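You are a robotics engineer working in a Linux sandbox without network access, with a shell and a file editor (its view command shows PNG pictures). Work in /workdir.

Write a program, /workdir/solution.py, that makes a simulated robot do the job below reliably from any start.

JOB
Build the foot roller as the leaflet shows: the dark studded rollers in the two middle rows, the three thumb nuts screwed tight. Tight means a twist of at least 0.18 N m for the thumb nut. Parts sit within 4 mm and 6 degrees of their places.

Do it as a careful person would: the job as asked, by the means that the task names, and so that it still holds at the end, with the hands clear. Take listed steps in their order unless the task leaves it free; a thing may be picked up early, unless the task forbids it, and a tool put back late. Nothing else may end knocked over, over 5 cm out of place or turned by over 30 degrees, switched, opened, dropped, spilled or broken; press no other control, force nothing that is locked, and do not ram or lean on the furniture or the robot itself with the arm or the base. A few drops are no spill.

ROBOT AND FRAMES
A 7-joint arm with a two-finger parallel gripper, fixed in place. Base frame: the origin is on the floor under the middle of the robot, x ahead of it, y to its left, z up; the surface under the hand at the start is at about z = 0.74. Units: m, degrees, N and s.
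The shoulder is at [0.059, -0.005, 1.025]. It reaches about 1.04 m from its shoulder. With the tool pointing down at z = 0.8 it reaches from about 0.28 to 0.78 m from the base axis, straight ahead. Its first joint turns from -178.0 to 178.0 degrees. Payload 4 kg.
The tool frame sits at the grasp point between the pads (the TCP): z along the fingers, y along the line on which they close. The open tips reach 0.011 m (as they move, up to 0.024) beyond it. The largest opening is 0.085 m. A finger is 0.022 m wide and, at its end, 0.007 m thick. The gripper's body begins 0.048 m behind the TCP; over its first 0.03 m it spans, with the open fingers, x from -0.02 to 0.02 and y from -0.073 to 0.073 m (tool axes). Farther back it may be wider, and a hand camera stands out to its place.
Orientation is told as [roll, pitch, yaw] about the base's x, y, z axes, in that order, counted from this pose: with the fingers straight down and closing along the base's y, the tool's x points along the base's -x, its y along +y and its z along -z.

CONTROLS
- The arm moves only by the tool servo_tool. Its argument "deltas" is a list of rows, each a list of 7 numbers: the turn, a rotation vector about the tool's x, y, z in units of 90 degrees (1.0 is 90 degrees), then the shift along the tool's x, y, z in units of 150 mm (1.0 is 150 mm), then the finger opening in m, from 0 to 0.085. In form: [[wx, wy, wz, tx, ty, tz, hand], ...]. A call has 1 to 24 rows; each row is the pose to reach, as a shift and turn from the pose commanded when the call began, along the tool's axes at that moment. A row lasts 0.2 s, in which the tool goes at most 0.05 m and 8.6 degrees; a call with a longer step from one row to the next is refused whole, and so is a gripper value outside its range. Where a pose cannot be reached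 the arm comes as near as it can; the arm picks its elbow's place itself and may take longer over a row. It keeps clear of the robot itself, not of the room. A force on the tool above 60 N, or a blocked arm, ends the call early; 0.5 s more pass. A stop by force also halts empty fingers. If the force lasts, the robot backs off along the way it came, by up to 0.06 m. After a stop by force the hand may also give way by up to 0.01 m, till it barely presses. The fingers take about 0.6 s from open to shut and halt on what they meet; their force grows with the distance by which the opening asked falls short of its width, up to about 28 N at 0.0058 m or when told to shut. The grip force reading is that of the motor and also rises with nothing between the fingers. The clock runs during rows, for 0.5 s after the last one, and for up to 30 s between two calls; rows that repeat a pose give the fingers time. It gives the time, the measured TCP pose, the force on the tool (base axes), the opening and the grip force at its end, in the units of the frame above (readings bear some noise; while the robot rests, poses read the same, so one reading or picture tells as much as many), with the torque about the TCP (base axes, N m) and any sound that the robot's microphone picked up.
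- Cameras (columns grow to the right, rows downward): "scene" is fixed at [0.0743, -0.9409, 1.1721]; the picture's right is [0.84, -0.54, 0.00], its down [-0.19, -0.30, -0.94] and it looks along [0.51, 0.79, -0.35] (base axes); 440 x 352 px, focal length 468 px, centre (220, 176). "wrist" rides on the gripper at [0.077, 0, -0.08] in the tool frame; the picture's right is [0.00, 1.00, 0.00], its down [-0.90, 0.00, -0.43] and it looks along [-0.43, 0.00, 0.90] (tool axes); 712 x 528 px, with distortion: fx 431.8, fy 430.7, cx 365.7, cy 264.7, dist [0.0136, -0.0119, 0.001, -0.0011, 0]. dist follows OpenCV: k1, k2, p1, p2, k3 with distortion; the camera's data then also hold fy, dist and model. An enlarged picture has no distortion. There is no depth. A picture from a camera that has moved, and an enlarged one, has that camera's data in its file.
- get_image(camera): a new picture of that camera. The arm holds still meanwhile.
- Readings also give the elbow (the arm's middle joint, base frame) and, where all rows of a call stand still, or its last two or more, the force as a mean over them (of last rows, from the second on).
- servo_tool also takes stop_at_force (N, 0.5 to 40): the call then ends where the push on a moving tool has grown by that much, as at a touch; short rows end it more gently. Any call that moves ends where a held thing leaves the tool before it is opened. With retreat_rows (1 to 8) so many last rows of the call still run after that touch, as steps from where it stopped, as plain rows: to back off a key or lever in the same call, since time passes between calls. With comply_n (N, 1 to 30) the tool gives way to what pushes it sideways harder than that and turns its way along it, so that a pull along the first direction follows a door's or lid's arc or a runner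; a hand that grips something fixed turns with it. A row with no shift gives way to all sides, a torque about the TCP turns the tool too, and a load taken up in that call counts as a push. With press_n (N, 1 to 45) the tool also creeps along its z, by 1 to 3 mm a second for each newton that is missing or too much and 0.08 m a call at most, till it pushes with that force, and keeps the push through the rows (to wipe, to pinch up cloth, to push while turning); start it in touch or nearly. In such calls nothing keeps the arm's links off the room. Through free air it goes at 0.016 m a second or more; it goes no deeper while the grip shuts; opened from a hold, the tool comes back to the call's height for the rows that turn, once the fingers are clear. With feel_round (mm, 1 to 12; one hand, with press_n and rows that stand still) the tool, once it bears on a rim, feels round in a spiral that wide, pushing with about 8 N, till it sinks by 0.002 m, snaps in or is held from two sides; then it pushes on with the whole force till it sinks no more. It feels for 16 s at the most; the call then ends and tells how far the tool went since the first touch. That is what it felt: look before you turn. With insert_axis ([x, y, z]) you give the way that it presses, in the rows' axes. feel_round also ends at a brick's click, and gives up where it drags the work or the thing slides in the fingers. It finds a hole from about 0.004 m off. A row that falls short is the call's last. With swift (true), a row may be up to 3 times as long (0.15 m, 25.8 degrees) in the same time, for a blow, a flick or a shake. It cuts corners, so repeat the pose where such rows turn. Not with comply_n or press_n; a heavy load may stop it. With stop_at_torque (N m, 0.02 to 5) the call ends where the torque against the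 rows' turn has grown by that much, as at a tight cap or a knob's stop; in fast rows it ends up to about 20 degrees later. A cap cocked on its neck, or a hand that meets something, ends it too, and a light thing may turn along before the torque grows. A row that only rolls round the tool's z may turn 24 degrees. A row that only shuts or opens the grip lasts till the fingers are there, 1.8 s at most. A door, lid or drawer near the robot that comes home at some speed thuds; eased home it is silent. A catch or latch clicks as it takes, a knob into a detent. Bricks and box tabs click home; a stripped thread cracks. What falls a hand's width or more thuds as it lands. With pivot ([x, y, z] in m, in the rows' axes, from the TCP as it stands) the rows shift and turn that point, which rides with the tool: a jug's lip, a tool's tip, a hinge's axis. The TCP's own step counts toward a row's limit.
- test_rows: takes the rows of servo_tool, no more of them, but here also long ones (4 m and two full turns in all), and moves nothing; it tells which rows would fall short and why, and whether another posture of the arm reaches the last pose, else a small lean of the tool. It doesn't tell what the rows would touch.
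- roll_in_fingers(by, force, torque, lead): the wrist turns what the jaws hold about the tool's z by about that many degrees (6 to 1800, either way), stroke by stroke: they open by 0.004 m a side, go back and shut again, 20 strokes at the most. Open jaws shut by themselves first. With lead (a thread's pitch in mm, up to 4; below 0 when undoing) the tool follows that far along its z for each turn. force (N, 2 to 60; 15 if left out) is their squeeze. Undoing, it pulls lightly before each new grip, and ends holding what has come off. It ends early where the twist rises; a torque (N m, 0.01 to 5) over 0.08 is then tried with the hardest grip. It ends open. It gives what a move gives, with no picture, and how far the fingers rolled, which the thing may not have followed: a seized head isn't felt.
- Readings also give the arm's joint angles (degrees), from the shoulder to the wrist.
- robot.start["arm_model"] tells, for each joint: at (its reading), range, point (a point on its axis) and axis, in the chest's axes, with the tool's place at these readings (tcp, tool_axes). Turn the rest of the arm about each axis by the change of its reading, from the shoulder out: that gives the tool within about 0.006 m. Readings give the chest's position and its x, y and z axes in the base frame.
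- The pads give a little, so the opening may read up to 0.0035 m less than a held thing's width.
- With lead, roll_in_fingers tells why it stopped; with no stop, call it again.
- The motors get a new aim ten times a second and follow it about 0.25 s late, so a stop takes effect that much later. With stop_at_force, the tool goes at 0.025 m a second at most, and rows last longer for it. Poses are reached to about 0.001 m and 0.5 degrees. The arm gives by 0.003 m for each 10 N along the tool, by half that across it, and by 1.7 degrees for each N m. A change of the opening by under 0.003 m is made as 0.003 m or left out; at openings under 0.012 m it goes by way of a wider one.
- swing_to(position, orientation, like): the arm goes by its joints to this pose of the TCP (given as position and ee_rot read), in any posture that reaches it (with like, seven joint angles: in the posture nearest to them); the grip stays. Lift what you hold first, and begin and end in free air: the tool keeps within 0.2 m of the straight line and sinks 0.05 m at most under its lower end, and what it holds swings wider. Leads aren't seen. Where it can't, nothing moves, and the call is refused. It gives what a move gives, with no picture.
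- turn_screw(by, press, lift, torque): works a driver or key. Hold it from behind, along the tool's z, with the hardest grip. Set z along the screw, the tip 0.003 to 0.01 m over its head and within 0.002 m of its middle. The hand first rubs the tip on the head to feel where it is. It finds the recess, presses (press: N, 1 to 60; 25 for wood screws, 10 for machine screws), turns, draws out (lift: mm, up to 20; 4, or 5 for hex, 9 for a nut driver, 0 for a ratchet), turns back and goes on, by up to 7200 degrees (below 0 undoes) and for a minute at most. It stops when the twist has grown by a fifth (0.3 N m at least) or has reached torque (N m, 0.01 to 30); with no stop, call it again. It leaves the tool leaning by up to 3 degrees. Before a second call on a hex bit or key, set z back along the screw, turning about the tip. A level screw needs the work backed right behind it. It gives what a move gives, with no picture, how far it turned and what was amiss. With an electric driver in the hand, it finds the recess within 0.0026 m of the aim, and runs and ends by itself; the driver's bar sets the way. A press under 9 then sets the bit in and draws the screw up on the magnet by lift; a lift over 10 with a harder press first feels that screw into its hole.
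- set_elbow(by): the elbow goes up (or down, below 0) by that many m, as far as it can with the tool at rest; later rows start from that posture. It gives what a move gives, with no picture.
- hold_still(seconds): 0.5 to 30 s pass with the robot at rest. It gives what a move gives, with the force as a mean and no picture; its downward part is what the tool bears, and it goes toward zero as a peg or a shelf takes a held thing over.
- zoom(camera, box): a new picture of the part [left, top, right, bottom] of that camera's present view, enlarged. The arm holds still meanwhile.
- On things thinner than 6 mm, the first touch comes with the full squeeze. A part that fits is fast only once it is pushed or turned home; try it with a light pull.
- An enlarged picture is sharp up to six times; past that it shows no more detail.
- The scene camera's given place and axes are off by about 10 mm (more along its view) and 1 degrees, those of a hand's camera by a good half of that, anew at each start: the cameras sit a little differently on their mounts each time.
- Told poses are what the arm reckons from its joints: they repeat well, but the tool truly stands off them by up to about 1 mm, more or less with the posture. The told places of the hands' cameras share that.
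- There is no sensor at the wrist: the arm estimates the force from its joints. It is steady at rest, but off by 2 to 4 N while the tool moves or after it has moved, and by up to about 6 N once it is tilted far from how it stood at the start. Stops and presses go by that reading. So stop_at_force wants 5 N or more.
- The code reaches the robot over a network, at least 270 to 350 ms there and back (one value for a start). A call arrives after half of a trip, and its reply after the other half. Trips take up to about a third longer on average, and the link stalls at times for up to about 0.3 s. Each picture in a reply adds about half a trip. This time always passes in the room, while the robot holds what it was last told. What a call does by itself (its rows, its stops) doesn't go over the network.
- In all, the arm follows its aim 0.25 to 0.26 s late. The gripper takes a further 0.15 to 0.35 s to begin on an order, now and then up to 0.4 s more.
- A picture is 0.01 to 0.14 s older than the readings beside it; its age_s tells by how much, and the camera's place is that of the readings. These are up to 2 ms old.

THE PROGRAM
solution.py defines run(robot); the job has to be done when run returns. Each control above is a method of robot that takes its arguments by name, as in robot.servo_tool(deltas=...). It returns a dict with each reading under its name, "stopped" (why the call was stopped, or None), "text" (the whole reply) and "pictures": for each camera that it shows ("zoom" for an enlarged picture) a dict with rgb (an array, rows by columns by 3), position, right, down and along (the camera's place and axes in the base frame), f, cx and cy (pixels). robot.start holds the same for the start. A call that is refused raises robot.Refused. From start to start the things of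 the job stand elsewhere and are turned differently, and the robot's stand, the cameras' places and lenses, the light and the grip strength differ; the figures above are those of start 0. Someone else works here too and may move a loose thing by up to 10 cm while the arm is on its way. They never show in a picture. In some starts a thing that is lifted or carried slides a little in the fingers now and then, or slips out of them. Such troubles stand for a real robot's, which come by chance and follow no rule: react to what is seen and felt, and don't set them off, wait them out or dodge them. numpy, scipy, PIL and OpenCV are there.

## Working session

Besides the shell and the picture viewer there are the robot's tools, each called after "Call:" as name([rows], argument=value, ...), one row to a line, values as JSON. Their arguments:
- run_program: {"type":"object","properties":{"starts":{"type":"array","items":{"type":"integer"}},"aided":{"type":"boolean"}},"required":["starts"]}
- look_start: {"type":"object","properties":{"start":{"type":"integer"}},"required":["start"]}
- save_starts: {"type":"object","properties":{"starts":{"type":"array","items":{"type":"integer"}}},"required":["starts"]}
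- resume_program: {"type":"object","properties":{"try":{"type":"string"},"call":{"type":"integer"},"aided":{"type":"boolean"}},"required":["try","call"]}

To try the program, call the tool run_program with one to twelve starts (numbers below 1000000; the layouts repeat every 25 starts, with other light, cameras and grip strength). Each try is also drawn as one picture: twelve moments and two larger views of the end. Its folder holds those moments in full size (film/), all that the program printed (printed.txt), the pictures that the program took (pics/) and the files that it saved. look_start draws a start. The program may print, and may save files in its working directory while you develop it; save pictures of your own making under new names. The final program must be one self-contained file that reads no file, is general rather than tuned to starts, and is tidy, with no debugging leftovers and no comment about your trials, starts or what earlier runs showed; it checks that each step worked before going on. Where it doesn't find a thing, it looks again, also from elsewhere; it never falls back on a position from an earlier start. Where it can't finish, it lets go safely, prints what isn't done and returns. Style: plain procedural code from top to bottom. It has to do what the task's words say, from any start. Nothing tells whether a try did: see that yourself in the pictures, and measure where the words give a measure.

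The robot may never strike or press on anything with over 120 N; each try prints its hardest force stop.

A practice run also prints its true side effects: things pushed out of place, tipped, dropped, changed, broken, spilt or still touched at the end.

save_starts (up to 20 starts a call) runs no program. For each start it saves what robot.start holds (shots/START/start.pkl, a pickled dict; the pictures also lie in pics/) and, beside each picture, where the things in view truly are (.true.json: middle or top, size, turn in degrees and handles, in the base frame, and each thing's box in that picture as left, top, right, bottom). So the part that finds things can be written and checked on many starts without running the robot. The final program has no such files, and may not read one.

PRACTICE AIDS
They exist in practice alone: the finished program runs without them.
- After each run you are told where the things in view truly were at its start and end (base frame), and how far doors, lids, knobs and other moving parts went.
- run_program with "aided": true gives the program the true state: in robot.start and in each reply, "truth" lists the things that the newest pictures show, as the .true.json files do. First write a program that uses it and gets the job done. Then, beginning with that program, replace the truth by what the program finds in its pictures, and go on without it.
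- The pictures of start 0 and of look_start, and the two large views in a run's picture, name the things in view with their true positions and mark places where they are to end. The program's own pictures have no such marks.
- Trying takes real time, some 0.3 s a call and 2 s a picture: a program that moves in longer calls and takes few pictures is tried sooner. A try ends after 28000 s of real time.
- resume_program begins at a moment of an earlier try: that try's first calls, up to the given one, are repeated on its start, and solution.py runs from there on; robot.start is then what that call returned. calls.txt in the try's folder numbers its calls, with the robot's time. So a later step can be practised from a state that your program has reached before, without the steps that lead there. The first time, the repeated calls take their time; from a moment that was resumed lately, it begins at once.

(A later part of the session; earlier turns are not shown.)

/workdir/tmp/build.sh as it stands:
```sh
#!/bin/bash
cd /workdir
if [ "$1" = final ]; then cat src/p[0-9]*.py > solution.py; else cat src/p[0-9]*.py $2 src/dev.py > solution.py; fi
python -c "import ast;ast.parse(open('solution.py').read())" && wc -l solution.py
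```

```bash
cd /workdir && cat src/p6*.py; cat src/dev.py src/stress3.py; cat tmp/lg.sh tmp/sh.sh tmp/res.sh
```

```text
# ---------------------------------------------------------------- the steps

def holding():
    return S.held is not None and S.width > 0.012


def in_fingers(kind, place):
    """A part in the tool frame once the jaws have centred and squared it."""
    x, z = place[:3, 0] * (1, 0, 1), place[:3, 2] * (1, 0, 1)
    if kind == "nut":
        x, z = (np.cross(-Y, z), z) if S.width > 0.021 else (X, Y * np.sign(place[1, 2]))
    elif kind == "rail" and abs(place[1, 2]) > 0.7:
        z = Y
    else:
        z = np.cross(x, Y) * -np.sign(x[0])
    x, z = x / norm(x), z / norm(z)
    return thing(kind, pose(place[:3, 3] * (1, 0, 1), np.c_[x, np.cross(z, x), z]))


def straighten():
    """Brings the arm back to its usual posture if it has drifted from it."""
    if abs(S.joints[2]) > 40 or abs(S.joints[4]) > 60 or S.joints[5] < 0:
        rise()


def see_again(part):
    """Finds a loose part again from close by; it may have been moved. Tells whether it is there, or hidden."""
    view = look()
    kind, point = part.kind, part.place[:3, 3]
    level = abs(point[2] - resting_height(kind, point)) < 0.002 and part.place[2, 2] > 0.99
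    same = judge([view], kind, part.place, LEVEL_SPREAD if level else np.divide(FREE_SPREAD[kind], 3))
    found = level_parts(view, kind, np.r_[point[:2], resting_height(kind, point)], 0.2, 0.001) if level else []
    others = [one for one in built_parts() + S.loose if one is not part] + [S.frame]
    best = max([same] + [one for one in found if not overlap(one, others)], key=lambda one: one.merit)
    if best.merit > 0:
        unmoved = gap(same.place, part.place)[0] < 0.004 and same.merit > 0.8 * best.merit
        part.place = (same if unmoved else best).place
    return best.merit > 0 or bool(between_rollers(part)) or seen_edges(view, kind, part.place, screens())[1] < 0.5


def reach_for(part, grasp):
    """Brings the open fingers round a loose part. Gives the grasp as it was last planned, or None."""
    for _ in range(4):
        planned_for = part.place
        if not (travel(raised(grasp.tool, LOOK_UP), grasp.opening) and see_again(part)):
            break
        better = grasp if near(part.place, planned_for, 0.0008, 2) else plan_grasp(part)
        if better is None:
            break
        grasp = better
        if near(raised(grasp.tool, LOOK_UP), S.tool, 0.006, 8) and grasp.opening == S.opening:
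            align(raised(grasp.tool, LOOK_UP))
            move(grasp.tool, step=0.005, touch=7)
            if gap(S.tool, grasp.tool)[0] < 0.004 and (between_rollers(part) or align(grasp.tool)):
                return grasp
            move(raised(S.tool, LOOK_UP))
            break
    S.missed.append(grasp.tool)
    return None


def pick(part, grasp):
    """Takes a loose part. Tells whether the fingers hold it firmly enough to build it in."""
    grasp = reach_for(part, grasp)
    S.loose = [one for one in S.loose if one is not part]
    if grasp is None:
        return False
    if between_rollers(part):
        move(shifted(grasp.tool, -PINCH_DEPTH * Z), step=0.002)
    set_fingers(0)
    S.held = in_fingers(part.kind, inv(S.tool) @ part.place)
    if not holding():
        S.missed.append(grasp.tool)
        return False
    lift = max(LOOK_UP, GRIPS[part.kind].hover)
    return move(shifted(S.tool, lift * Z), step=0.015) and holding() and grasp.firm


def drag(part):
    """Draws a part that the fingers have no room to grip to a freer spot, with the fingertips resting on it.

    A round part rolls half as far as they go, so it is taken along in short strokes that keep it under them.
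    """
    plan = plan_drag(part)
    if not (plan and travel(shifted(plan.tool, LOOK_UP * Z), OPEN / 10)):
        return
    set_fingers(0)
    strokes = 1 if part.kind == "rail" else round(norm(plan.way) / STROKE)
    for start in np.arange(strokes) / strokes:
        if not move(shifted(plan.tool, start * plan.way), step=0.005, touch=7):
            break
        move(shifted(S.tool, -0.008 * Z), step=0.002, touch=6)
        move(shifted(S.tool, -PRESS * Z), step=0.002)
        move(shifted(S.tool, (1 if part.kind == "rail" else 2 / strokes) * plan.way), step=0.004, touch=20)
        move(shifted(S.tool, 0.012 * Z), step=0.004)
    move(shifted(S.tool, LOOK_UP * Z), step=0.01)


def release():
    """Opens the fingers a little and draws them up."""
    opening = GRIPS[S.held.kind].opening
    S.held = None
    set_fingers(opening)
    move(raised(S.tool, LOOK_UP), step=0.01)


def see_held(view):
    """Finds where the part now sits in the fingers; it may have slid."""
    kind, guess = S.held.kind, view.tool @ S.held.place
    seen = fit([view], kind, guess, (0.001, 0.0006, 0.0005, 0.3, 0.7, 0.3))
    places = around(guess, steps_to(0.02, 0.001), [0], steps_to(0.012, 0.002), [0], steps_to(24, 3), [0])
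    slid = fit([view], kind, best_of([view], kind, places), (0.003, 0.0006, 0.003, 0.3, 3, 0.3))
    if slid.match > seen.match + 0.04:
        seen = slid
    if seen.match > 0.25:
        S.held.place = inv(view.tool) @ seen.place
    return seen.match > 0.25


def see_frame(view, *others):
    """Finds the frame, with what is built into it, as it shows from here behind these things."""
    spread = (0.002, 0.002, 0.0006, 0.15, 0.15, 0.7)
    guess = on_table(S.frame.place)
    seen = fit([view], "frame", guess, spread, others)
    places = around(guess, *[steps_to(0.012, 0.001)] * 2, [0], [0], [0], steps_to(3, 1))
    pushed = fit([view], "frame", best_of([view], "frame", places, others), spread, others)
    if pushed.match > seen.match + 0.04:
        seen = pushed
    if seen.match > 0.3:
        S.frame.place = seen.place
    return seen.match > 0.3


def insert(seat):
    """Sets the held part into its seat, or a little to one side if it catches. Tells whether it went right down."""
    hover = GRIPS[S.held.kind].hover * Z
    aims = [shifted(seat, NUDGE * way) for way in (0 * X, X, -X, Y, -Y)]
    plan = plan_seating(S.frame.place @ seat)
    for _ in range(9):
        if plan is None or not travel(shifted(plan.tool, hover)) or not holding():
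            return False
        view = look()
        if not (holding() and see_held(view) and see_frame(view, thing(S.held.kind, S.tool @ S.held.place))):
            return False
        plan = plan_seating(S.frame.place @ aims[0])
        if plan is None or not near(shifted(plan.tool, hover), S.tool, 0.005, 4):
            continue
        align(shifted(plan.tool, hover))
        if holding():
            move(shifted(plan.tool, -0.001 * Z), step=0.004, touch=6)
        if not holding():
            return False
        move(shifted(S.tool, -PRESS * Z), step=0.002)
        proud = S.tool[2, 3] - plan.tool[2, 3]
        move(shifted(S.tool, PRESS / 2 * Z))
        if proud < 0.002:
            return holding()
        move(shifted(S.tool, hover - proud * Z), step=0.01)
        aims = aims[1:] + aims[:1]
    return False


def lies_in(part, seat, slack=0.0):
    """Whether a part lies in that seat, or no more than the slack above it."""
    off = inv(S.frame.place @ seat) @ part.place
    upright = off[2, 2] if part.kind == "nut" else abs(off[0, 0])
    unrolled = part.kind != "rail" or abs(off[2, 2]) > 0.95
    return abs(off[:2, 3]).max() < 0.0035 and -0.0035 < off[2, 3] < 0.0035 + slack and upright > 0.996 and unrolled


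def sits_right(kind, seat):
    """Looks whether a part that has been let go lies in its seat."""
    view = look()
    see_frame(view, thing(kind, S.frame.place @ seat))
    seen = fit([view], kind, S.frame.place @ seat, (0.002, 0.002, 0.002, 2, 2, 2), [S.frame], reaches=(10, 6, 4, 3, 2))
    return seen.match > 0.25 and surface([view], seen)[0] > 0.6 and lies_in(seen, seat)


def twist(point, by, torque):
    """Turns the nut with the tool at that point. Tells whether the twist rose to that torque."""
    if not align(pose(point, attitude(S.yaw))):
        return False
    try:
        reply = S.robot.roll_in_fingers(by=by, force=15, torque=torque, lead=NUT_LEAD)
    except S.robot.Refused:
        return False
    read(reply, reply["joint angles"][-1] - S.joints[-1])
    S.opening = round(S.width, 3)
    return "torque asked" in (reply["stopped"] or "")


def tighten(seat):
    """Screws the nut that sits on a stud down and as tight as asked or as the grip allows. Tells whether it is down."""
    straighten()
    point = carry(S.frame.place @ seat, (TIP - 0.002) * Z)
    grip = pose(point, attitude(easy_yaw(point)))
    if not (travel(raised(grip, LOOK_UP), NUT_GRIP.opening) and see_frame(look())):
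        return False
    grip[:3, 3] = point = carry(S.frame.place @ seat, (TIP - 0.002) * Z)
    align(raised(grip, LOOK_UP))
    move(grip, step=0.005, touch=7)
    snug = near(S.tool, grip, 0.004, 3) and any(twist(point, 720, SNUG_TORQUE) for _ in range(5))
    if snug and not any(twist(point, 45, torque) for torque in TIGHT_TORQUES):
        S.undone.append("a thumb nut is screwed down, but the fingers slip on it before it feels tight")
    set_fingers(max(S.opening, NUT_GRIP.opening))
    move(raised(S.tool, LOOK_UP), step=0.01)
    return snug


def rests():
    """The ways in which the held part may be set down, best first: each with the height of its middle."""
    kind, as_held = S.held.kind, pose(axes=(S.tool @ S.held.place)[:3, :3])
    ways = [pose(HALF[kind][2] * Z, turn(yaw * Z)) for yaw in (90, 45, 135)]
    if kind == "nut":
        ways += [pose((KNURL + 0.005) * Z, turn(yaw * Z) @ turn(90 * Y)) for yaw in (90, -90, 0, 180)]
    if kind == "rail":
        # Set on its edge just past its balance, a rail that lay on its side tips upright.
        ways += [pose(0.0175 * Z, turn(yaw * Z) @ turn(roll * X)) for yaw in (90, 45, 135) for roll in (33, -33)]
    return ways + [shifted(as_held, (0.003 - carry(as_held, skin(solids(kind)[0], 0.01))[:, 2].min()) * Z)]


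def put_aside():
    """Sets what the fingers hold down on a free spot of the table and lets go."""
    if holding():
        placed = placed_solids(surroundings())
        spots = [np.array([x, y, TABLE]) for x in (0.43, 0.39) for y in steps_to(0.45, 0.05)]
        spots.sort(key=lambda point: norm(point - S.tool[:3, 3]))
        for way, point in product(rests(), spots):
            rest = shifted(way, point)
            free = distances(carry(rest, skin(solids(S.held.kind)[0], 0.01)), placed).min() > 0.03
            plan = plan_seating(rest) if free else None
            if plan and travel(shifted(plan.tool, LOOK_UP / 2 * Z)):
                move(shifted(plan.tool, -0.012 * Z), step=0.004, touch=6)
                break
            if not holding():
                break
    if S.held:
        release()


def build_in(steps):
    """Does one of these steps, which all take the same kind of part. Gives the step that is done, or None."""
    kind = steps[0].kind
    slack = NUT_TRAVEL * (kind == "nut")
    parts = [one for one in S.loose if one.kind == kind]
    part, step = next(((part, step) for part, step in product(parts, steps) if lies_in(part, step.seat, slack)),
                      (None, steps[0]))
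    if part:
        S.loose = [one for one in S.loose if one is not part]
    else:
        # What lies on top of something goes first, then what is nearest.
        parts.sort(key=lambda one: (one.place[2, 3] < resting_height(kind, one.place[:3, 3]) + 0.004,
                                    gap(one.place, S.frame.place @ step.seat)[0]))
        straighten()
        part, grasp = next(((part, grasp) for part in parts if (grasp := plan_grasp(part))), (None, None))
        if parts and (part is None or len(S.missed) > 2):
            S.missed = []
            return drag(part or parts[0])
        if not (part and pick(part, grasp) and insert(shifted(step.seat, slack * Z))):
            return None
        release()
        if kind != "nut":
            return step if sits_right(kind, step.seat) else None
    return step if kind != "nut" or tighten(step.seat) and sits_right(kind, step.seat) else None


def work_through(steps):
    """Does the steps kind by kind, taking stock anew after each mishap. Gives those that are left."""
    failures = 0
    while steps and failures < ATTEMPTS:
        done = build_in([step for step in steps if step.kind == steps[0].kind])
        if done:
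            S.built, S.missed = S.built + [done], []
            steps, failures = [step for step in steps if step is not done], 0
        else:
            put_aside()
            take_stock(steps[0].kind, S.tool[:3, 3], ASIDES[failures % len(ASIDES)])
            failures += 1
    return steps


def run(robot):
    S.robot, S.arm, S.offsets, S.opening, S.held = robot, robot.start["arm_model"], 0, OPEN, None
    S.yaw = easy_yaw(np.array(robot.start["position"])) + robot.start["joint angles"][-1]
    read(robot.start)

    # How the camera sits on the hand, by how much that may be off, and the rollers' colours once they are seen.
    camera = robot.start["pictures"]["wrist"]
    S.mount = inv(S.tool) @ pose(camera["position"], np.c_[camera["right"], camera["down"], camera["along"]])
    S.doubt, S.palettes = 0.006, {}

    # The frame, the leaflet and trays, the loose parts, the steps done, the grasps that failed, and what is amiss.
    S.frame, S.fixtures, S.loose, S.built, S.missed, S.undone = None, [], [], [], [], []

    steps = [SimpleNamespace(kind=kind, seat=pose(place, turn(yaw * Z))) for kind, place, yaw in STEPS]
    if any(survey(aside) for aside in ASIDES):
        steps = work_through(steps)
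    else:
        S.undone.append("the frame and its leaflet were not found")
    rise()
    for kind, name in NAMES.items():
        if count := sum(step.kind == kind for step in steps):
            S.undone.append(f"{count} x {name} not in place")
    print("Not done: " + "; ".join(S.undone) + "." if S.undone else "The foot roller is built.")


# ================================================================ development wrapper (not in the final program)
import pickle, time, traceback
np.set_printoptions(precision=1, suppress=True, linewidth=200)
LOG = open("log.txt", "w", buffering=1)
D = SimpleNamespace(n=0, calls=0, time=0, truth=None, depth=0, notes=[])
def log(*a): print(f"[{D.calls:3d} {D.time:5.0f}]", "  " * D.depth, *a, file=LOG)
def _rel(a, b):
    d = inv(a) @ b
    return np.r_[d[:3, 3] * 1000, Rotation.from_matrix(d[:3, :3]).as_rotvec(degrees=True)]
def _tool(t):
    y, l = yaw_and_lean(t[:3, :3])
    return f"{t[:3,3]*1000} y{y:.0f} l{norm(l):.0f}"
def _true(kind, p):
    T = [t for t in D.truth or [] if kind in t["name"] and "leaflet" not in t["name"]]
    if not T: return ""
    t = min(T, key=lambda t: norm(np.array(t["centre"]) - p))
    return f"err {(p - t['centre'])*1000} (tilt {t['tilt']} yaw {t['yaw']})"
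class Spy:
    def __init__(s, r): s.r, s.start = r, r.start; s.Refused = r.Refused
    def __getattr__(s, name):
        def call(**k):
            D.calls += 1
            r = globals()["stress"](s.r, k) if name == "servo_tool" and "stress" in globals() else getattr(s.r, name)(**k)
            D.time = r.get("time_s", D.time)
            if name == "get_image":
                D.n += 1; D.truth = r.get("truth")
                p = dict(r["pictures"]["wrist"]); p["jpg"] = cv2.imencode(".png", p.pop("rgb"))[1]
                st = {k: v for k, v in vars(S).items() if k != "robot"}
                pickle.dump(dict(p, tool=S.tool, width=S.width, truth=D.truth, state=st), open(f"v{D.n:03d}.pkl", "wb"))
            if name == "servo_tool" and len(k["deltas"]) == 3 and abs(norm(k["deltas"][-1][3:6]) * 0.15 - PRESS) < 1e-5: log("press", r["force"], r["position"])
            if name == "roll_in_fingers": log("roll:", r["stopped"], r.get("fingers rolled"), r["position"], r["torque"], r["gripper_width"], repr(r["text"][-160:]) if not r.get("fingers rolled") else "")
            elif r.get("stopped"): log("STOP", name, r["stopped"][8:42], r["position"], r["force"], r["gripper_width"])
            if "sound" in r and r["sound"]: log("SOUND", r["sound"]); D.notes.append(f"sound@{D.calls}")
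            return r
        return call
def _wrap(name, after=None, before=None, quiet=False):
    f = globals()[name]
    def g(*a, **k):
        if before: before(*a, **k)
        D.depth += 1; t = time.process_time()
        r = f(*a, **k)
        D.depth -= 1; t = time.process_time() - t
        if r is False or r is None and name.startswith("plan"): D.notes.append(f"{name}@{D.calls}")
        if not quiet or not r: log(name, r if isinstance(r, (bool, np.bool_)) or r is None else "", after(r, *a, **k) if after else "", f"cpu{t:.0f}" if t > 4 else "")
        return r
    globals()[name] = g
_fit = fit
def fit(*a, **k):
    r = _fit(*a, **k); D.fits = getattr(D, "fits", [])[-3:] + [r]; return r
_wrap("survey", lambda r, *a: f"v{D.n} missing {[missing(k) for k in GRIPS]} least merit {min([p.merit for p in S.loose], default=0):.2f}")
_wrap("calibrate", lambda r, *a: f"off {np.round(np.multiply(S.offsets, 100))} mount {S.mount[:3,3]*1000} frame {S.frame and S.frame.place[:2,3]*1000}")
_wrap("plan_grasp", lambda r, p: r and f"{_tool(r.tool)} open {r.opening:.3f} stretch {stretch(r.tool):.3f}", quiet=True)
def _desc(p):
    ax = p.place[:3, 2 if p.kind == "nut" else 0]
    return f"{p.kind[:3]}{p.place[:3,3]*1000} ax{(ax*100).round()} zz{p.place[2,2]:.2f} m{p.match:.2f}/{p.merit:.2f} {_true(p.kind, p.place[:3,3])}"
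def _e(*a): D.l0 = list(S.loose)
_wrap("examine", lambda r, k, p: f"v{D.n} at {p[:2]*1000} -> " + " | ".join(_desc(q) for q in S.loose if not any(q is o for o in D.l0)), _e)
_wrap("take_stock", lambda r, k, *a: f"missing {[missing(k) for k in GRIPS]}")
_wrap("put_aside", lambda r: _tool(S.tool))
_wrap("travel", lambda r, g, *a: f"{_tool(g)} at {_tool(S.tool)}", quiet=True)
_wrap("see_again", lambda r, p: f"v{D.n} {p.place[:3,3]*1000} {_true(p.kind, p.place[:3,3])} tool {_tool(S.tool)} j{S.joints.round()}")
def _b(v): D.h0 = S.held.place.copy()
_wrap("see_held", lambda r, v: f"v{D.n} slid {_rel(D.h0, S.held.place)} m {D.fits[-2].match:.2f}/{D.fits[-1].match:.2f} {_true(S.held.kind, (v.tool@S.held.place)[:3,3])}", _b)
def _c(v, *a): D.f0 = S.frame.place.copy()
_wrap("see_frame", lambda r, v, *a: f"v{D.n} {_rel(D.f0, S.frame.place)} m {D.fits[-2].match:.2f}/{D.fits[-1].match:.2f} {_true('frame', S.frame.place[:3,3]+0.0345*Z)}", _c)
_wrap("pick", lambda r, p, g: f"w {S.width} {_tool(S.tool)} firm {g.firm}", quiet=True)
_wrap("insert", lambda r, s: f"{_tool(S.tool)} j{S.joints.round()} off {(carry(inv(S.frame.place@s), (S.tool@S.held.place)[:3,3]))*1000 if S.held else ''}")
_wrap("sits_right", lambda r, k, s: f"{_rel(S.frame.place@s, D.fits[-1].place)} m {D.fits[-1].match:.2f} {_true(k, (S.frame.place@s)[:3,3])}")
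_wrap("tighten")
_wrap("plan_drag", lambda r, p: r and f"{_tool(r.tool)} way {r.way*1000}")
_wrap("drag", lambda r, p: _tool(S.tool))
_wrap("build_in", None, lambda s: log("---", s[0].kind, s[0].seat[:3,3]*1000), quiet=True)
_run = run
def _resume(robot):
    p = pickle.load(open(RESUME, "rb")); S.offsets = 0; S.arm = pickle.load(open("/workdir/shots/0/start.pkl", "rb"))["arm_model"]; vars(S).update(p["state"]); S.robot = robot; S.undone = []; S.missed = []
    read(robot.hold_still(seconds=0.5))
    steps = [SimpleNamespace(kind=kind, seat=pose(place, turn(yaw * Z))) for kind, place, yaw in STEPS]
    steps = [s for s in steps if not any(b.kind == s.kind and near(b.seat, s.seat, 0.001, 1) for b in S.built)]
    S.held = None
    take_stock(steps[0].kind, S.tool[:3, 3], 0)
    if globals().get("ONLY_KIND"): steps = [s for s in steps if s.kind == steps[0].kind]
    print("left:", [s.kind for s in work_through(steps)], S.undone); rise()
def run(robot):
    try: (_resume if "RESUME" in globals() else _run)(Spy(robot))
    except Exception: log(traceback.format_exc()); print(traceback.format_exc()[-600:])
    print("notes:", " ".join(D.notes)[:300], "| pics", D.n, "calls", D.calls, "cpu", round(time.process_time()))

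# ---- dev only: lets go of the carried part somewhere along its way, to practise the recovery
STRESS = SimpleNamespace(rng=None, held=None, left=0, count={}, p=0.75, most=2)
def stress(robot, k):
    rows = np.array(k["deltas"])
    T = STRESS
    if T.rng is None: T.rng = np.random.default_rng(int(robot.start["pictures"]["wrist"]["rgb"].sum()) + 1)
    if not holding() or rows[0, 6] > 0: return robot.servo_tool(**k)
    if T.held is not S.held:
        T.held, n = S.held, len(S.built)
        T.count[n] = T.count.get(n, 0) + 1
        far = norm((S.tool[:3, 3] - S.frame.place[:3, 3])[:2])
        T.left = max(0.04, far + T.rng.uniform(-0.12, 0.2)) if T.count[n] == 1 and T.rng.random() < {"nut": 0.8, "rail": 0.5}.get(S.held.kind, 0.12) else 9
    lengths = np.cumsum(norm(np.diff(np.vstack([np.zeros(3), rows[:, 3:6] * 0.15]), axis=0), axis=1))
    if lengths[-1] < T.left or "stop_at_force" in k and k["stop_at_force"] < 8:
        T.left -= lengths[-1]
        return robot.servo_tool(**k)
    i = int(np.searchsorted(lengths, T.left))
    rows = rows[:i + 4]
    rows[max(0, i - 1):, 6] = S.width + 0.008
    T.left = 9
    robot.servo_tool(deltas=rows.tolist())
    r = dict(robot.servo_tool(deltas=[[0, 0, 0, 0, 0, 0, S.width + 0.008]] * 2))
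    r["gripper_width"], r["stopped"] = 0.0, "stopped STRESS drop"
    return r
#!/bin/bash
# lg.sh run from to
awk -v a=$2 -v b=$3 '{n=substr($0,2,index($0,"]")-2); split(n,x," "); if (x[1]+0>=a && x[1]+0<=b) print}' /workdir/runs/$1/log.txt | sed 's/  */ /g' | cut -c1-${4:-170}
#!/bin/bash
/workdir/tmp/lg.sh $1 ${2:-0} ${3:-99999} 160 | grep -v "press\|survey\|take_stock\|build_in\|see_frame\|roll:\|force on the\|---\|see_held" | uniq | head -${4:-40}
#!/bin/bash
# res.sh run view [extra]: builds a solution that resumes after that view; prints the call number
cd /workdir; echo "RESUME = '/workdir/runs/$1/v$(printf %03d $2).pkl'; ONLY_KIND = True; ATTEMPTS = 8" > tmp/resume.py
cat src/p[0-9]*.py $3 tmp/resume.py src/dev.py > solution.py
n=$(( $(grep -c get_image runs/$1/calls.txt) - $(ls runs/$1/v*.pkl | wc -l) + $2 )); grep get_image runs/$1/calls.txt | sed -n "${n}p"
```

```bash
cd /workdir && tmp/build.sh final && ls runs | tail -12 && tmp/lg.sh 040_start64 735 830 | grep -v "press" | head -70
```

```text
1581 solution.py
036_start59
037_start42
038_start42
039_start42
040_start41
040_start60
040_start61
040_start62
040_start63
040_start64
040_start65
040_start66
[742 1584] examine None v118 at [ 577. -338.] -> rai[ 576.3 -343.9 749.3] ax[-100. 3. -1.] zz-0.01 m0.71/0.66 err [-0.7 0.1 0.3] (tilt 90 yaw -92.0) cpu16
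[742 1584] take_stock None missing [0, 0, 0, 0] cpu25
[742 1584] --- rail [ 0. -119. 49.]
[750 1617] see_again True v119 [ 576.2 -343.7 749.8] err [-0.8 0.3 0.8] (tilt 90 yaw -92.0) tool [ 485.6 -340.6 806.8] y178 l1 j[-32. 46. 11. 85. -10. 50. 45.] 
[761 1634] pick False w 0.02 [ 485.8 -341.2 816.2] y178 l1 firm False 
[761 1634] build_in None 
[765 1647] travel False [406.6 260.3 787.7] y-90 l57 at [445.7 19. 858.5] y-127 l34 
[768 1651] travel False [366.6 260.3 787.7] y-90 l57 at [444.8 31.3 867.2] y-125 l34 
[770 1654] travel False [406.6 310.3 787.7] y-90 l57 at [445.4 47.1 865.6] y-124 l35 
[772 1656] travel False [366.6 310.3 787.7] y-90 l57 at [444.4 62.6 865.2] y-122 l35 
[775 1667] STOP servo_tool in row 9: the force on the tool ch [0.4074, 0.3603, 0.7685] [-1.3, -3.2, 1.9] 0.02
[777 1671] put_aside None [381.4 360.6 784.4] y-90 l57 
[780 1678] travel False [ 560. -100. 1050.] y-90 l57 at [463.2 160.8 943.4] y-91 l57 
[807 1735] survey v126 missing [0, 0, 0, 0] least merit 0.52 cpu7
[816 1758] examine None v129 at [640. -79.] -> rai[642.4 -80.6 789.4] ax[100. 3. 0.] zz1.00 m0.69/0.63 err [-0.6 0.4 0.4] (tilt 0 yaw -88.0) cpu14
[816 1758] take_stock None missing [0, 0, 0, 0] cpu21
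[816 1758] --- rail [ 0. -119. 49.]
[821 1779] see_again True v130 [642.7 -80.5 789.9] err [-0.3 0.5 0.9] (tilt 0 yaw -88.0) tool [637.6 -81.6 840.7] y-178 l20 j[ -4. 38. 10. 98. -25. 28. 34.] 
```

Call:
run_program(starts=[100,101,102,103,104,105])

```text
start 100: the program ran to its end; ended at 2947 s after 1256 calls; force stops 0; side effects: none; picture: runs/041_start100/film.png
truly, at the start (base frame, m): foot roller frame middle [0.645, -0.098, 0.774], turned -88.0 degrees; ribbed roller middle [0.549, 0.252, 0.762], turned -89.0 degrees; ribbed roller middle [0.615, 0.125, 0.762], turned -88.0 degrees; studded roller middle [0.553, 0.124, 0.762], turned -88.0 degrees; studded roller middle [0.674, 0.255, 0.762], turned -88.0 degrees; studded roller middle [0.677, 0.127, 0.762], turned -88.0 degrees; studded roller middle [0.739, 0.129, 0.762], turned -88.0 degrees; ribbed roller middle [0.611, 0.253, 0.762], turned -88.0 degrees; ribbed roller middle [0.736, 0.257, 0.762], turned -88.0 degrees; cover rail middle [0.658, -0.3, 0.762], turned -88.0 degrees; cover rail middle [0.66, -0.352, 0.762], turned -88.0 degrees; cover rail middle [0.661, -0.404, 0.762], turned -88.0 degrees; thumb nut middle [0.434, -0.505, 0.748], turned 40.0 degrees; thumb nut middle [0.616, -0.584, 0.748], turned 17.0 degrees; thumb nut middle [0.724, -0.451, 0.754], turned -155.0 degrees
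truly, at the end (base frame, m): foot roller frame middle [0.645, -0.098, 0.774], turned -88.0 degrees; ribbed roller middle [0.569, -0.16, 0.773], turned -89.0 degrees; ribbed roller middle [0.565, -0.042, 0.773], turned -88.0 degrees; studded roller middle [0.617, -0.039, 0.773], turned -88.0 degrees; studded roller middle [0.673, -0.156, 0.773], turned -88.0 degrees; studded roller middle [0.669, -0.039, 0.773], turned -88.0 degrees; studded roller middle [0.62, -0.159, 0.773], turned -88.0 degrees; ribbed roller middle [0.725, -0.155, 0.773], turned -88.0 degrees; ribbed roller middle [0.721, -0.037, 0.773], turned -88.0 degrees; cover rail middle [0.641, 0.02, 0.789], turned -88.0 degrees; cover rail middle [0.645, -0.098, 0.789], turned -88.0 degrees; cover rail middle [0.649, -0.216, 0.789], turned 92.0 degrees; thumb nut middle [0.645, -0.098, 0.807], turned 91.0 degrees; thumb nut middle [0.649, -0.216, 0.807], turned 130.0 degrees; thumb nut middle [0.641, 0.021, 0.807], turned -172.0 degrees; foot roller leaflet middle [0.885, -0.093, 0.873], turned -88.0 degrees
The foot roller is built.

start 101: the program ran to its end; ended at 1724 s after 638 calls; force stops 0; side effects: none; picture: runs/041_start101/film.png
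truly, at the start (base frame, m): foot roller frame middle [0.615, -0.197, 0.774], turned -85.0 degrees; ribbed roller middle [0.552, 0.154, 0.762], turned -90.0 degrees; ribbed roller middle [0.614, 0.026, 0.762], turned -90.0 degrees; studded roller middle [0.552, 0.026, 0.762], turned -90.0 degrees; studded roller middle [0.676, 0.154, 0.762], turned -90.0 degrees; studded roller middle [0.676, 0.026, 0.762], turned -90.0 degrees; studded roller middle [0.738, 0.026, 0.762], turned -90.0 degrees; ribbed roller middle [0.614, 0.154, 0.762], turned -90.0 degrees; ribbed roller middle [0.738, 0.154, 0.762], turned -90.0 degrees; cover rail middle [0.645, -0.4, 0.762], turned -90.0 degrees; cover rail middle [0.645, -0.452, 0.762], turned -90.0 degrees; cover rail middle [0.645, -0.504, 0.762], turned -90.0 degrees; thumb nut middle [0.457, -0.518, 0.748], turned 102.0 degrees; thumb nut middle [0.441, -0.318, 0.748], turned 115.0 degrees; thumb nut middle [0.76, -0.678, 0.748], turned 77.0 degrees
truly, at the end (base frame, m): foot roller frame middle [0.615, -0.197, 0.774], turned -85.0 degrees; ribbed roller middle [0.544, -0.262, 0.773], turned -85.0 degrees; ribbed roller middle [0.532, -0.145, 0.773], turned -85.0 degrees; studded roller middle [0.584, -0.14, 0.773], turned -85.0 degrees; studded roller middle [0.646, -0.254, 0.773], turned -85.0 degrees; studded roller middle [0.637, -0.136, 0.773], turned -85.0 degrees; studded roller middle [0.595, -0.258, 0.773], turned -85.0 degrees; ribbed roller middle [0.699, -0.249, 0.773], turned -85.0 degrees; ribbed roller middle [0.688, -0.132, 0.773], turned -85.0 degrees; cover rail middle [0.604, -0.079, 0.789], turned -85.0 degrees; cover rail middle [0.615, -0.197, 0.789], turned -85.0 degrees; cover rail middle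 [0.626, -0.315, 0.789], turned -85.0 degrees; thumb nut middle [0.615, -0.197, 0.807], turned 75.0 degrees; thumb nut middle [0.605, -0.079, 0.807], turned 93.0 degrees; thumb nut middle [0.626, -0.315, 0.807], turned 51.0 degrees; roller tray middle [0.645, 0.09, 0.748], turned -90.0 degrees
The foot roller is built.

start 102: the program ran to its end; ended at 1701 s after 639 calls; force stops 0; side effects: none; picture: runs/041_start102/film.png
truly, at the start (base frame, m): foot roller frame middle [0.64, -0.049, 0.774], turned -86.0 degrees; ribbed roller middle [0.552, 0.304, 0.762], turned -90.0 degrees; ribbed roller middle [0.614, 0.176, 0.762], turned -90.0 degrees; studded roller middle [0.552, 0.176, 0.762], turned -90.0 degrees; studded roller middle [0.676, 0.304, 0.762], turned -90.0 degrees; studded roller middle [0.676, 0.176, 0.762], turned -90.0 degrees; studded roller middle [0.738, 0.176, 0.762], turned -90.0 degrees; ribbed roller middle [0.614, 0.304, 0.762], turned -90.0 degrees; ribbed roller middle [0.738, 0.304, 0.762], turned -90.0 degrees; cover rail middle [0.645, -0.25, 0.762], turned -90.0 degrees; cover rail middle [0.645, -0.302, 0.762], turned -90.0 degrees; cover rail middle [0.645, -0.354, 0.762], turned -90.0 degrees; thumb nut middle [0.399, -0.198, 0.748], turned 55.0 degrees; thumb nut middle [0.467, -0.15, 0.748], turned 101.0 degrees; thumb nut middle [0.837, -0.412, 0.748], turned -67.0 degrees; cover rail tray middle [0.645, -0.34, 0.748], turned -90.0 degrees
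truly, at the end (base frame, m): foot roller frame middle [0.64, -0.048, 0.774], turned -86.0 degrees; ribbed roller middle [0.567, -0.113, 0.773], turned -86.0 degrees; ribbed roller middle [0.557, 0.005, 0.773], turned -86.0 degrees; studded roller middle [0.61, 0.009, 0.773], turned -86.0 degrees; studded roller middle [0.671, -0.106, 0.773], turned -86.0 degrees; studded roller middle [0.661, 0.012, 0.773], turned -86.0 degrees; studded roller middle [0.619, -0.11, 0.773], turned -86.0 degrees; ribbed roller middle [0.723, -0.102, 0.773], turned -86.0 degrees; ribbed roller middle [0.713, 0.016, 0.773], turned -86.0 degrees; cover rail middle [0.631, 0.07, 0.789], turned -85.0 degrees; cover rail middle [0.639, -0.048, 0.789], turned -86.0 degrees; cover rail middle [0.649, -0.166, 0.789], turned -86.0 degrees; thumb nut middle [0.64, -0.048, 0.807], turned 33.0 degrees; thumb nut middle [0.631, 0.07, 0.807], turned 82.0 degrees; thumb nut middle [0.649, -0.166, 0.807], turned -87.0 degrees; foot roller leaflet middle [0.877, -0.05, 0.873], turned -90.0 degrees
The foot roller is built.

start 103: the program ran to its end; ended at 1697 s after 625 calls; force stops 0; side effects: none; picture: runs/041_start103/film.png
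truly, at the start (base frame, m): foot roller frame middle [0.64, -0.1, 0.774], turned -90.0 degrees; ribbed roller middle [0.552, 0.254, 0.762], turned -90.0 degrees; ribbed roller middle [0.614, 0.126, 0.762], turned -90.0 degrees; studded roller middle [0.552, 0.126, 0.762], turned -90.0 degrees; studded roller middle [0.676, 0.254, 0.762], turned -90.0 degrees; studded roller middle [0.676, 0.126, 0.762], turned -90.0 degrees; studded roller middle [0.738, 0.126, 0.762], turned -90.0 degrees; ribbed roller middle [0.614, 0.254, 0.762], turned -90.0 degrees; ribbed roller middle [0.738, 0.254, 0.762], turned -90.0 degrees; cover rail middle [0.47, -0.212, 0.75], turned 7.0 degrees; cover rail middle [0.645, -0.352, 0.762], turned -90.0 degrees; cover rail middle [0.645, -0.404, 0.762], turned -90.0 degrees; thumb nut middle [0.596, -0.576, 0.748], turned -126.0 degrees; thumb nut middle [0.843, -0.366, 0.748], turned 140.0 degrees; thumb nut middle [0.9, -0.438, 0.748], turned 174.0 degrees; roller tray middle [0.645, 0.19, 0.748], turned -90.0 degrees
truly, at the end (base frame, m): foot roller frame middle [0.64, -0.1, 0.774], turned -90.0 degrees; ribbed roller middle [0.561, -0.161, 0.773], turned -90.0 degrees; ribbed roller middle [0.561, -0.041, 0.773], turned -90.0 degrees; studded roller middle [0.614, -0.16, 0.773], turned -90.0 degrees; studded roller middle [0.666, -0.16, 0.773], turned -90.0 degrees; studded roller middle [0.614, -0.042, 0.773], turned -90.0 degrees; studded roller middle [0.666, -0.042, 0.773], turned -90.0 degrees; ribbed roller middle [0.718, -0.159, 0.773], turned -90.0 degrees; ribbed roller middle [0.718, -0.042, 0.773], turned -90.0 degrees; cover rail middle [0.64, 0.018, 0.789], turned -90.0 degrees; cover rail middle [0.64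, -0.101, 0.789], turned -90.0 degrees; cover rail middle [0.64, -0.218, 0.789], turned -90.0 degrees; thumb nut middle [0.64, -0.219, 0.807], turned -148.0 degrees; thumb nut middle [0.64, 0.018, 0.807], turned 121.0 degrees; thumb nut middle [0.64, -0.1, 0.807], turned 149.0 degrees; foot roller leaflet middle [0.878, -0.1, 0.873], turned -90.0 degrees
The foot roller is built.

start 104: the program ran to its end; ended at 1761 s after 655 calls; force stops 0; side effects: none; picture: runs/041_start104/film.png
truly, at the start (base frame, m): foot roller frame middle [0.648, -0.139, 0.774], turned -90.0 degrees; ribbed roller middle [0.552, 0.204, 0.762], turned -90.0 degrees; ribbed roller middle [0.614, 0.076, 0.762], turned -90.0 degrees; studded roller middle [0.552, 0.076, 0.762], turned -90.0 degrees; studded roller middle [0.676, 0.204, 0.762], turned -90.0 degrees; studded roller middle [0.676, 0.076, 0.762], turned -90.0 degrees; studded roller middle [0.738, 0.076, 0.762], turned -90.0 degrees; ribbed roller middle [0.614, 0.204, 0.762], turned -90.0 degrees; ribbed roller middle [0.738, 0.204, 0.762], turned -90.0 degrees; cover rail middle [0.645, -0.35, 0.762], turned -90.0 degrees; cover rail middle [0.645, -0.402, 0.762], turned -90.0 degrees; cover rail middle [0.645, -0.454, 0.762], turned -90.0 degrees; thumb nut middle [0.488, -0.411, 0.748], turned 96.0 degrees; thumb nut middle [0.393, -0.174, 0.748], turned -148.0 degrees; thumb nut middle [0.858, -0.438, 0.748], turned 67.0 degrees
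truly, at the end (base frame, m): foot roller frame middle [0.649, -0.139, 0.774], turned -90.0 degrees; ribbed roller middle [0.571, -0.198, 0.773], turned -90.0 degrees; ribbed roller middle [0.571, -0.081, 0.773], turned -90.0 degrees; studded roller middle [0.623, -0.198, 0.773], turned -90.0 degrees; studded roller middle [0.675, -0.199, 0.773], turned -90.0 degrees; studded roller middle [0.623, -0.08, 0.773], turned -90.0 degrees; studded roller middle [0.675, -0.081, 0.773], turned -90.0 degrees; ribbed roller middle [0.727, -0.199, 0.773], turned -90.0 degrees; ribbed roller middle [0.727, -0.081, 0.773], turned -90.0 degrees; cover rail middle [0.649, -0.021, 0.789], turned -90.0 degrees; cover rail middle [0.649, -0.139, 0.789], turned -90.0 degrees; cover rail middle [0.649, -0.257, 0.789], turned -90.0 degrees; thumb nut middle [0.649, -0.139, 0.807], turned 72.0 degrees; thumb nut middle [0.649, -0.021, 0.807], turned -164.0 degrees; thumb nut middle [0.648, -0.258, 0.807], turned 43.0 degrees; foot roller leaflet middle [0.877, -0.15, 0.873], turned -90.0 degrees
The foot roller is built.

start 105: the program ran to its end; ended at 1835 s after 667 calls; force stops 0; side effects: none; picture: runs/041_start105/film.png
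truly, at the start (base frame, m): foot roller frame middle [0.624, -0.098, 0.774], turned -90.0 degrees; ribbed roller middle [0.552, 0.254, 0.762], turned -90.0 degrees; ribbed roller middle [0.614, 0.126, 0.762], turned -90.0 degrees; studded roller middle [0.552, 0.126, 0.762], turned -90.0 degrees; studded roller middle [0.676, 0.254, 0.762], turned -90.0 degrees; studded roller middle [0.676, 0.126, 0.762], turned -90.0 degrees; studded roller middle [0.738, 0.126, 0.762], turned -90.0 degrees; ribbed roller middle [0.614, 0.254, 0.762], turned -90.0 degrees; ribbed roller middle [0.738, 0.254, 0.762], turned -90.0 degrees; cover rail middle [0.645, -0.3, 0.762], turned -90.0 degrees; cover rail middle [0.645, -0.352, 0.762], turned -90.0 degrees; cover rail middle [0.645, -0.404, 0.762], turned -90.0 degrees; thumb nut middle [0.431, -0.393, 0.748], turned 158.0 degrees; thumb nut middle [0.738, -0.561, 0.748], turned 64.0 degrees; thumb nut middle [0.831, -0.456, 0.748], turned 91.0 degrees; cover rail tray middle [0.645, -0.39, 0.748], turned -90.0 degrees
truly, at the end (base frame, m): foot roller frame middle [0.625, -0.097, 0.774], turned -90.0 degrees; ribbed roller middle [0.546, -0.157, 0.773], turned -90.0 degrees; ribbed roller middle [0.546, -0.039, 0.773], turned -90.0 degrees; studded roller middle [0.599, -0.039, 0.773], turned -90.0 degrees; studded roller middle [0.651, -0.157, 0.773], turned -90.0 degrees; studded roller middle [0.651, -0.038, 0.773], turned -90.0 degrees; studded roller middle [0.599, -0.157, 0.773], turned -90.0 degrees; ribbed roller middle [0.703, -0.157, 0.773], turned -90.0 degrees; ribbed roller middle [0.703, -0.038, 0.773], turned -90.0 degrees; cover rail middle [0.625, 0.021, 0.789], turned -90.0 degrees; cover rail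 middle [0.624, -0.098, 0.789], turned -90.0 degrees; cover rail middle [0.625, -0.216, 0.789], turned -90.0 degrees; thumb nut middle [0.624, 0.021, 0.807], turned 136.0 degrees; thumb nut middle [0.625, -0.216, 0.807], turned 42.0 degrees; thumb nut middle [0.625, -0.097, 0.807], turned 68.0 degrees; foot roller leaflet middle [0.877, -0.1, 0.873], turned -90.0 degrees
The foot roller is built.
```

```bash
cd /workdir && cp -r src src_v3 && cp solution.py tmp/solution_v3.py && tmp/lg.sh 040_start64 761 900 | grep -v "press" | head -50; sed -n 760,782p runs/040_start64/calls.txt | cut -c1-200; cat runs/040_start64/printed.txt | head
```

```text
[761 1634] pick False w 0.02 [ 485.8 -341.2 816.2] y178 l1 firm False 
[761 1634] build_in None 
[765 1647] travel False [406.6 260.3 787.7] y-90 l57 at [445.7 19. 858.5] y-127 l34 
[768 1651] travel False [366.6 260.3 787.7] y-90 l57 at [444.8 31.3 867.2] y-125 l34 
[770 1654] travel False [406.6 310.3 787.7] y-90 l57 at [445.4 47.1 865.6] y-124 l35 
[772 1656] travel False [366.6 310.3 787.7] y-90 l57 at [444.4 62.6 865.2] y-122 l35 
[775 1667] STOP servo_tool in row 9: the force on the tool ch [0.4074, 0.3603, 0.7685] [-1.3, -3.2, 1.9] 0.02
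[777 1671] put_aside None [381.4 360.6 784.4] y-90 l57 
[780 1678] travel False [ 560. -100. 1050.] y-90 l57 at [463.2 160.8 943.4] y-91 l57 
[807 1735] survey v126 missing [0, 0, 0, 0] least merit 0.52 cpu7
[816 1758] examine None v129 at [640. -79.] -> rai[642.4 -80.6 789.4] ax[100. 3. 0.] zz1.00 m0.69/0.63 err [-0.6 0.4 0.4] (tilt 0 yaw -88.0) cpu14
[816 1758] take_stock None missing [0, 0, 0, 0] cpu21
[816 1758] --- rail [ 0. -119. 49.]
[821 1779] see_again True v130 [642.7 -80.5 789.9] err [-0.3 0.5 0.9] (tilt 0 yaw -88.0) tool [637.6 -81.6 840.7] y-178 l20 j[ -4. 38. 10. 98. -25. 28. 34.] 
[837 1806] see_held True v131 slid [ 0.7 -0.1 -0.4 -0. 0.4 0.3] m 0.73/0.73 err [1.3 0.3 0.6] (tilt 0 yaw -87.0) 
[837 1806] see_frame False v131 [ 0. 0. 0. 0. 0. -0.] m 0.11/0.11 err [ 4.2 -119.3 0.5] (tilt 0 yaw -88.0) 
[837 1806] insert False [ 650.2 -435.8 849.6] y-178 l20 j[-39. 58. 8. 52. -25. 58. 56.] off [ 1.1 0.5 39.6] 
[837 1806] build_in None 
[841 1820] STOP servo_tool in row 7: the force on the tool ch [0.4299, -0.4452, 0.7718] [-0.2, -2.3, 1.6] 0.0181
[843 1824] put_aside None [ 430.1 -444.7 801.8] y90 l20 
[872 1883] survey v138 missing [0, 0, 0, 0] least merit 0.63 cpu8
[881 1906] examine None v141 at [ 430. -450.] -> rai[ 430.3 -450.6 750.4] ax[ 0. 100. -0.] zz1.00 m0.82/0.82 err [ 0.3 -0.6 0.4] (tilt 0 yaw 180.0) cpu16
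[881 1906] take_stock None missing [0, 0, 0, 0] cpu24
[881 1906] --- rail [ 0. -119. 49.]
[889 1948] see_again True v142 [ 429.9 -450.4 750.6] err [-0.1 -0.4 0.6] (tilt 0 yaw 180.0) tool [ 429.4 -446.1 801.2] y90 l20 j[-23. 47. 33. 95. -19. 29. -31.] 
760 1627.0 s servo_tool
761 1628.3 s servo_tool
762 1629.6 s servo_tool
763 1630.9 s servo_tool
764 1632.3 s servo_tool
765 1634.4 s servo_tool
766 1637.1 s servo_tool
767 1642.2 s servo_tool
768 1645.9 s servo_tool
769 1647.2 s servo_tool
770 1648.6 s servo_tool
771 1649.9 s servo_tool
772 1651.0 s servo_tool
773 1652.3 s servo_tool
774 1653.7 s servo_tool
775 1654.9 s servo_tool
776 1656.2 s servo_tool
777 1661.0 s servo_tool
778 1664.7 s servo_tool
779 1667.3 s servo_tool
780 1668.7 s servo_tool
781 1671.0 s servo_tool
782 1672.6 s servo_tool
Not done: 1 x thumb nut not in place.
notes: travel@56 insert@56 insert@114 travel@240 insert@240 travel@493 insert@493 travel@576 insert@576 plan_grasp@623 pick@623 plan_grasp@661 plan_grasp@693 pick@761 insert@837 insert@905 travel@1004 insert@1004 pick@1059 travel@1183 insert@1183 plan_grasp@1222 insert@1316 travel@1318 travel@1321 travel@1 | pics 477 calls 2715 cpu 688
```

```bash
cd /workdir && tmp/sh.sh 040_start64 900 1600 60
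```

```text
[905 1978] insert False [ 649.1 -436.5 849.1] y-178 l20 j[-45. 58. -6. 52. -11. 56. 49.] off [ 0.1 -0.2 39. ] 
[911 1996] put_aside None [ 430.7 -444.6 801.3] y90 l20 
[950 2081] examine None v153 at [ 430. -450.] -> rai[ 431. -449.8 750.2] ax[ -0. 100. -0.] zz1.00 m0.82/0.82 err [ 1. -0.8 0.2] (tilt 0 yaw -180.0) cpu15
[958 2125] see_again True v154 [ 430.7 -449.8 750.3] err [ 0.7 -0.8 0.3] (tilt 0 yaw -180.0) tool [ 430.5 -445.7 801.4] y90 l20 j[-23. 47. 33. 95. -19. 29. -31.
[981 2167] insert True [ 646.9 -317.3 810.4] y-178 l20 j[-38. 51. -7. 76. -9. 37. 42.] off [ 0.3 -0.4 -0.1] 
[985 2173] sits_right True [-0.6 -0.3 1.1 0.1 -0.5 -0. ] m 0.72 err [0.4 0.3 0.5] (tilt 0 yaw -88.0) 
[991 2185] see_again True v157 [ 396.3 -248. 748.8] err [0.3 0. 0.8] (tilt 0 yaw 93.0) tool [ 395.7 -247.7 798.3] y171 l0 j[-35. 35. 3. 111. -3. 34. 30.] 
[1004 2210] STOP servo_tool STRESS drop [0.5929, -0.1123, 0.8576] [-1.7, -1.0, 1.0] 0.0
[1004 2210] travel False [643.8 -78.9 857.6] y170 l0 at [ 593. -112. 857.5] y170 l0 
[1004 2210] insert False [ 593. -112. 857.5] y170 l0 j[-10. 42. 4. 81. -3. 57. 4.] off [-51.7 -31.6 23.8] 
[1006 2214] put_aside None [ 593.3 -112.5 888. ] y170 l0 
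[1043 2286] examine None v167 at [ 493. -156.] -> nut[ 493. -152.6 749.1] ax[ 1. 3. -100.] zz-1.00 m0.60/0.58 err [0. 0.4 1.1] (tilt 180 yaw 90.0) cpu10
[1048 2306] see_again True v168 [ 493.1 -152.6 749.4] err [0.1 0.4 1.4] (tilt 180 yaw 90.0) tool [ 484.1 -152.8 799.6] y173 l44 j[ -12. 46. 29. 145. -140. 61. 1
[1059 2324] pick False w 0.0259 [ 484.6 -153.7 800.6] y172 l44 firm False 
[1066 2344] put_aside None [ 430.4 -171. 794.4] y90 l44 
[1104 2422] examine None v178 at [ 430. -149.] -> nut[ 431.3 -150.7 753.6] ax[ -8. 100. -1.] zz-0.01 m0.42/0.42 err [ 0.3 -0.7 0.6] (tilt 90 yaw 4.0) cpu10
[1110 2445] see_again True v179 [ 430.8 -149.9 753.6] err [-0.2 0.1 0.6] (tilt 90 yaw 4.0) tool [ 429.5 -134.5 798.9] y-86 l25 j[ 14. 36. 20. 124. 35. 23. 65.] 
[1133 2486] insert True [627.5 -87.8 830. ] y-153 l66 j[-74. 81. -63. 118. 15. -15. 73.] off [-0.5 0.5 1.2] 
[1164 2720] tighten True 
[1166 2722] sits_right True [-0.2 -0.5 1. -0.4 -0.1 0. ] m 0.66 err [-0.4 -0. 0.5] (tilt 0 yaw -74.0) 
[1173 2739] see_again True v183 [ 841.1 -520. 749.2] err [ 0.1 -0. 1.2] (tilt 0 yaw -54.0) tool [ 833.9 -513.8 798.2] y144 l50 j[-31. 75. 6. 40. -3. 15. -3.] 
[1183 2760] STOP servo_tool STRESS drop [0.6802, -0.2614, 0.8556] [-0.7, -2.4, 1.0] 0.0
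[1183 2760] travel False [ 638.8 -193.9 856.4] y146 l50 at [ 680.3 -261.3 855.4] y145 l50 
[1183 2760] insert False [ 680.3 -261.3 855.4] y145 l50 j[ -4. 44. 19. 108. -13. -18. -9.] off [ 39.3 -68.7 22.9] 
[1185 2764] put_aside None [ 680.4 -260.8 886.2] y145 l50 
[1222 2837] examine None v193 at [ 731. -338.] -> nut[ 735.6 -337.7 754.2] ax[-46. -88. 6.] zz0.06 m0.38/0.32 err [0.6 1.3 1.2] (tilt 90 yaw 161.0) cpu8
[1222 2837] plan_grasp None None 
[1227 2860] see_again True v194 [ 635.8 -603. 755.9] err [-0.2 0. 1.9] (tilt 0 yaw 178.0) tool [ 634.4 -594.8 805.5] y93 l44 j[-16. 79. 62. 47. -31. 42. -46.] 
[1316 3004] insert False [ 639.3 -189. 855.1] y107 l38 j[ 32. 60. 63. 90. -26. 37. -50.] off [-1.3 -0.1 22.8] cpu6
[1318 3010] travel False [ 427.7 -192.4 782.6] y108 l39 at [ 427.5 -192. 838. ] y108 l39 
[1321 3015] travel False [ 427.7 -142.4 782.6] y108 l39 at [ 428.3 -142.6 846.7] y108 l39 
[1324 3021] travel False [ 427.7 -242.4 782.6] y108 l39 at [ 426.8 -241.2 839.1] y108 l38 
[1327 3027] travel False [427.3 -92.5 782.6] y111 l39 at [428. -92.2 847.8] y110 l39 
[1330 3034] travel False [ 427.3 -292.5 782.6] y111 l39 at [ 428.2 -291.9 840.8] y111 l38 
[1333 3040] travel False [ 387.3 -192.5 782.6] y111 l39 at [ 387.1 -192.4 841.3] y111 l38 
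[1336 3046] travel False [427.3 -42.5 782.6] y111 l39 at [425.8 -42.4 847.6] y111 l39 
[1339 3052] travel False [ 387.3 -142.5 782.6] y111 l39 at [ 387.6 -142.3 842.8] y111 l39 
[1342 3057] travel False [ 387.3 -242.5 782.6] y111 l39 at [ 387. -242.9 842.6] y111 l38 
[1345 3063] travel False [ 427.3 -342.5 782.6] y111 l39 at [ 426.1 -342.7 843.1] y111 l39 
[1348 3070] travel False [387.3 -92.5 782.6] y111 l39 at [387.7 -92. 843.4] y111 l39 
[1351 3077] travel False [ 387.3 -292.5 782.6] y111 l39 at [ 388.3 -292.3 843.3] y111 l38 
[1353 3083] STOP servo_tool in row 17: the held thing left the [0.4264, -0.0031, 0.854] [-1.0, -2.3, 2.6] 0.0
[1353 3083] travel False [426.9 7.3 782.6] y114 l39 at [426.5 -2.9 853.9] y114 l39 
[1355 3086] put_aside None [426.2 -2.6 883.9] y114 l39 
[1392 3161] examine None v213 at [ 738. -338.] -> nut[ 734.6 -340.9 753.5] ax[16. 99. -5.] zz-0.05 m0.43/0.39 err [ 0.6 -0.9 0.5] (tilt 90 yaw 170.0) cpu10
[1401 3189] examine None v216 at [381. 75.] -> nut[377.3 77.3 807.3] ax[ 0. 4. 100.] zz1.00 m0.63/0.63 err [0.3 0.3 0.3] (tilt 0 yaw -55.0) cpu10
[1409 3228] see_again True v217 [ 734. -341.1 753.1] err [-0. -1.1 0.1] (tilt 90 yaw 170.0) tool [ 721.2 -353.8 802.5] y85 l27 j[-36. 75. 16. 26. -44. 79. -46.]
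[1413 3235] see_again True v218 [ 733.9 -341.1 753.1] err [-0.1 -1.1 0.1] (tilt 90 yaw 170.0) tool [ 724.6 -354.4 803.7] y86 l29 j[-36. 73. 15. 31. -44. 75. -43
[1419 3246] pick False w 0.0 [ 736.6 -357.4 780.1] y86 l29 firm False 
[1421 3250] put_aside None [ 725.4 -354.6 803.7] y86 l29 
[1459 3327] examine None v228 at [ 752. -338.] -> nut[ 753. -336.4 753. ] ax[-42. 91. 2.] zz0.02 m0.39/0.36 err [-0. -0.4 -0. ] (tilt 90 yaw -155.0) cpu10
[1468 3354] examine None v231 at [416. -37.] -> nut[419.4 -33.6 813.5] ax[ 1. 4. 100.] zz1.00 m0.69/0.69 err [0.4 0.4 0.5] (tilt 0 yaw -173.0) cpu10
[1476 3385] see_again True v232 [ 752.9 -336.5 753.3] err [-0.1 -0.5 0.3] (tilt 90 yaw -155.0) tool [ 751.1 -341.7 805.3] y114 l14 j[-18. 74. 28. 25. -18. 73. -
[1487 3403] pick False w 0.0252 [ 750.6 -341.7 805.4] y114 l14 firm False 
[1493 3421] put_aside None [ 430.6 -353. 804.9] y90 l14 
[1532 3499] examine None v242 at [ 430. -345.] -> nut[ 430.7 -349.1 752.6] ax[ 1. 100. -2.] zz-0.02 m0.44/0.44 err [ 0.7 -0.1 -0.4] (tilt 90 yaw 179.0) cpu11
[1541 3527] examine None v245 at [374. 75.] -> nut[377.8 77.4 807.1] ax[ -1. 4. 100.] zz1.00 m0.61/0.61 err [0.8 0.4 0.1] (tilt 0 yaw -55.0) cpu11
[1549 3565] see_again True v246 [ 430.1 -348.3 753.1] err [0.1 0.7 0.1] (tilt 90 yaw 179.0) tool [ 430.7 -332.8 798.2] y-91 l25 j[-20. 40. 12. 111. 39. 23. 83.]
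[1565 3594] insert False [ 626.2 -198.7 853. ] y-167 l66 j[-82. 79. -66. 115. 2. -15. 80.] off [-0.5 1.7 23.8] 
[1567 3603] travel False [ 414.1 -203.4 779.6] y-168 l66 at [ 414.6 -203.6 801. ] y-168 l65 
```

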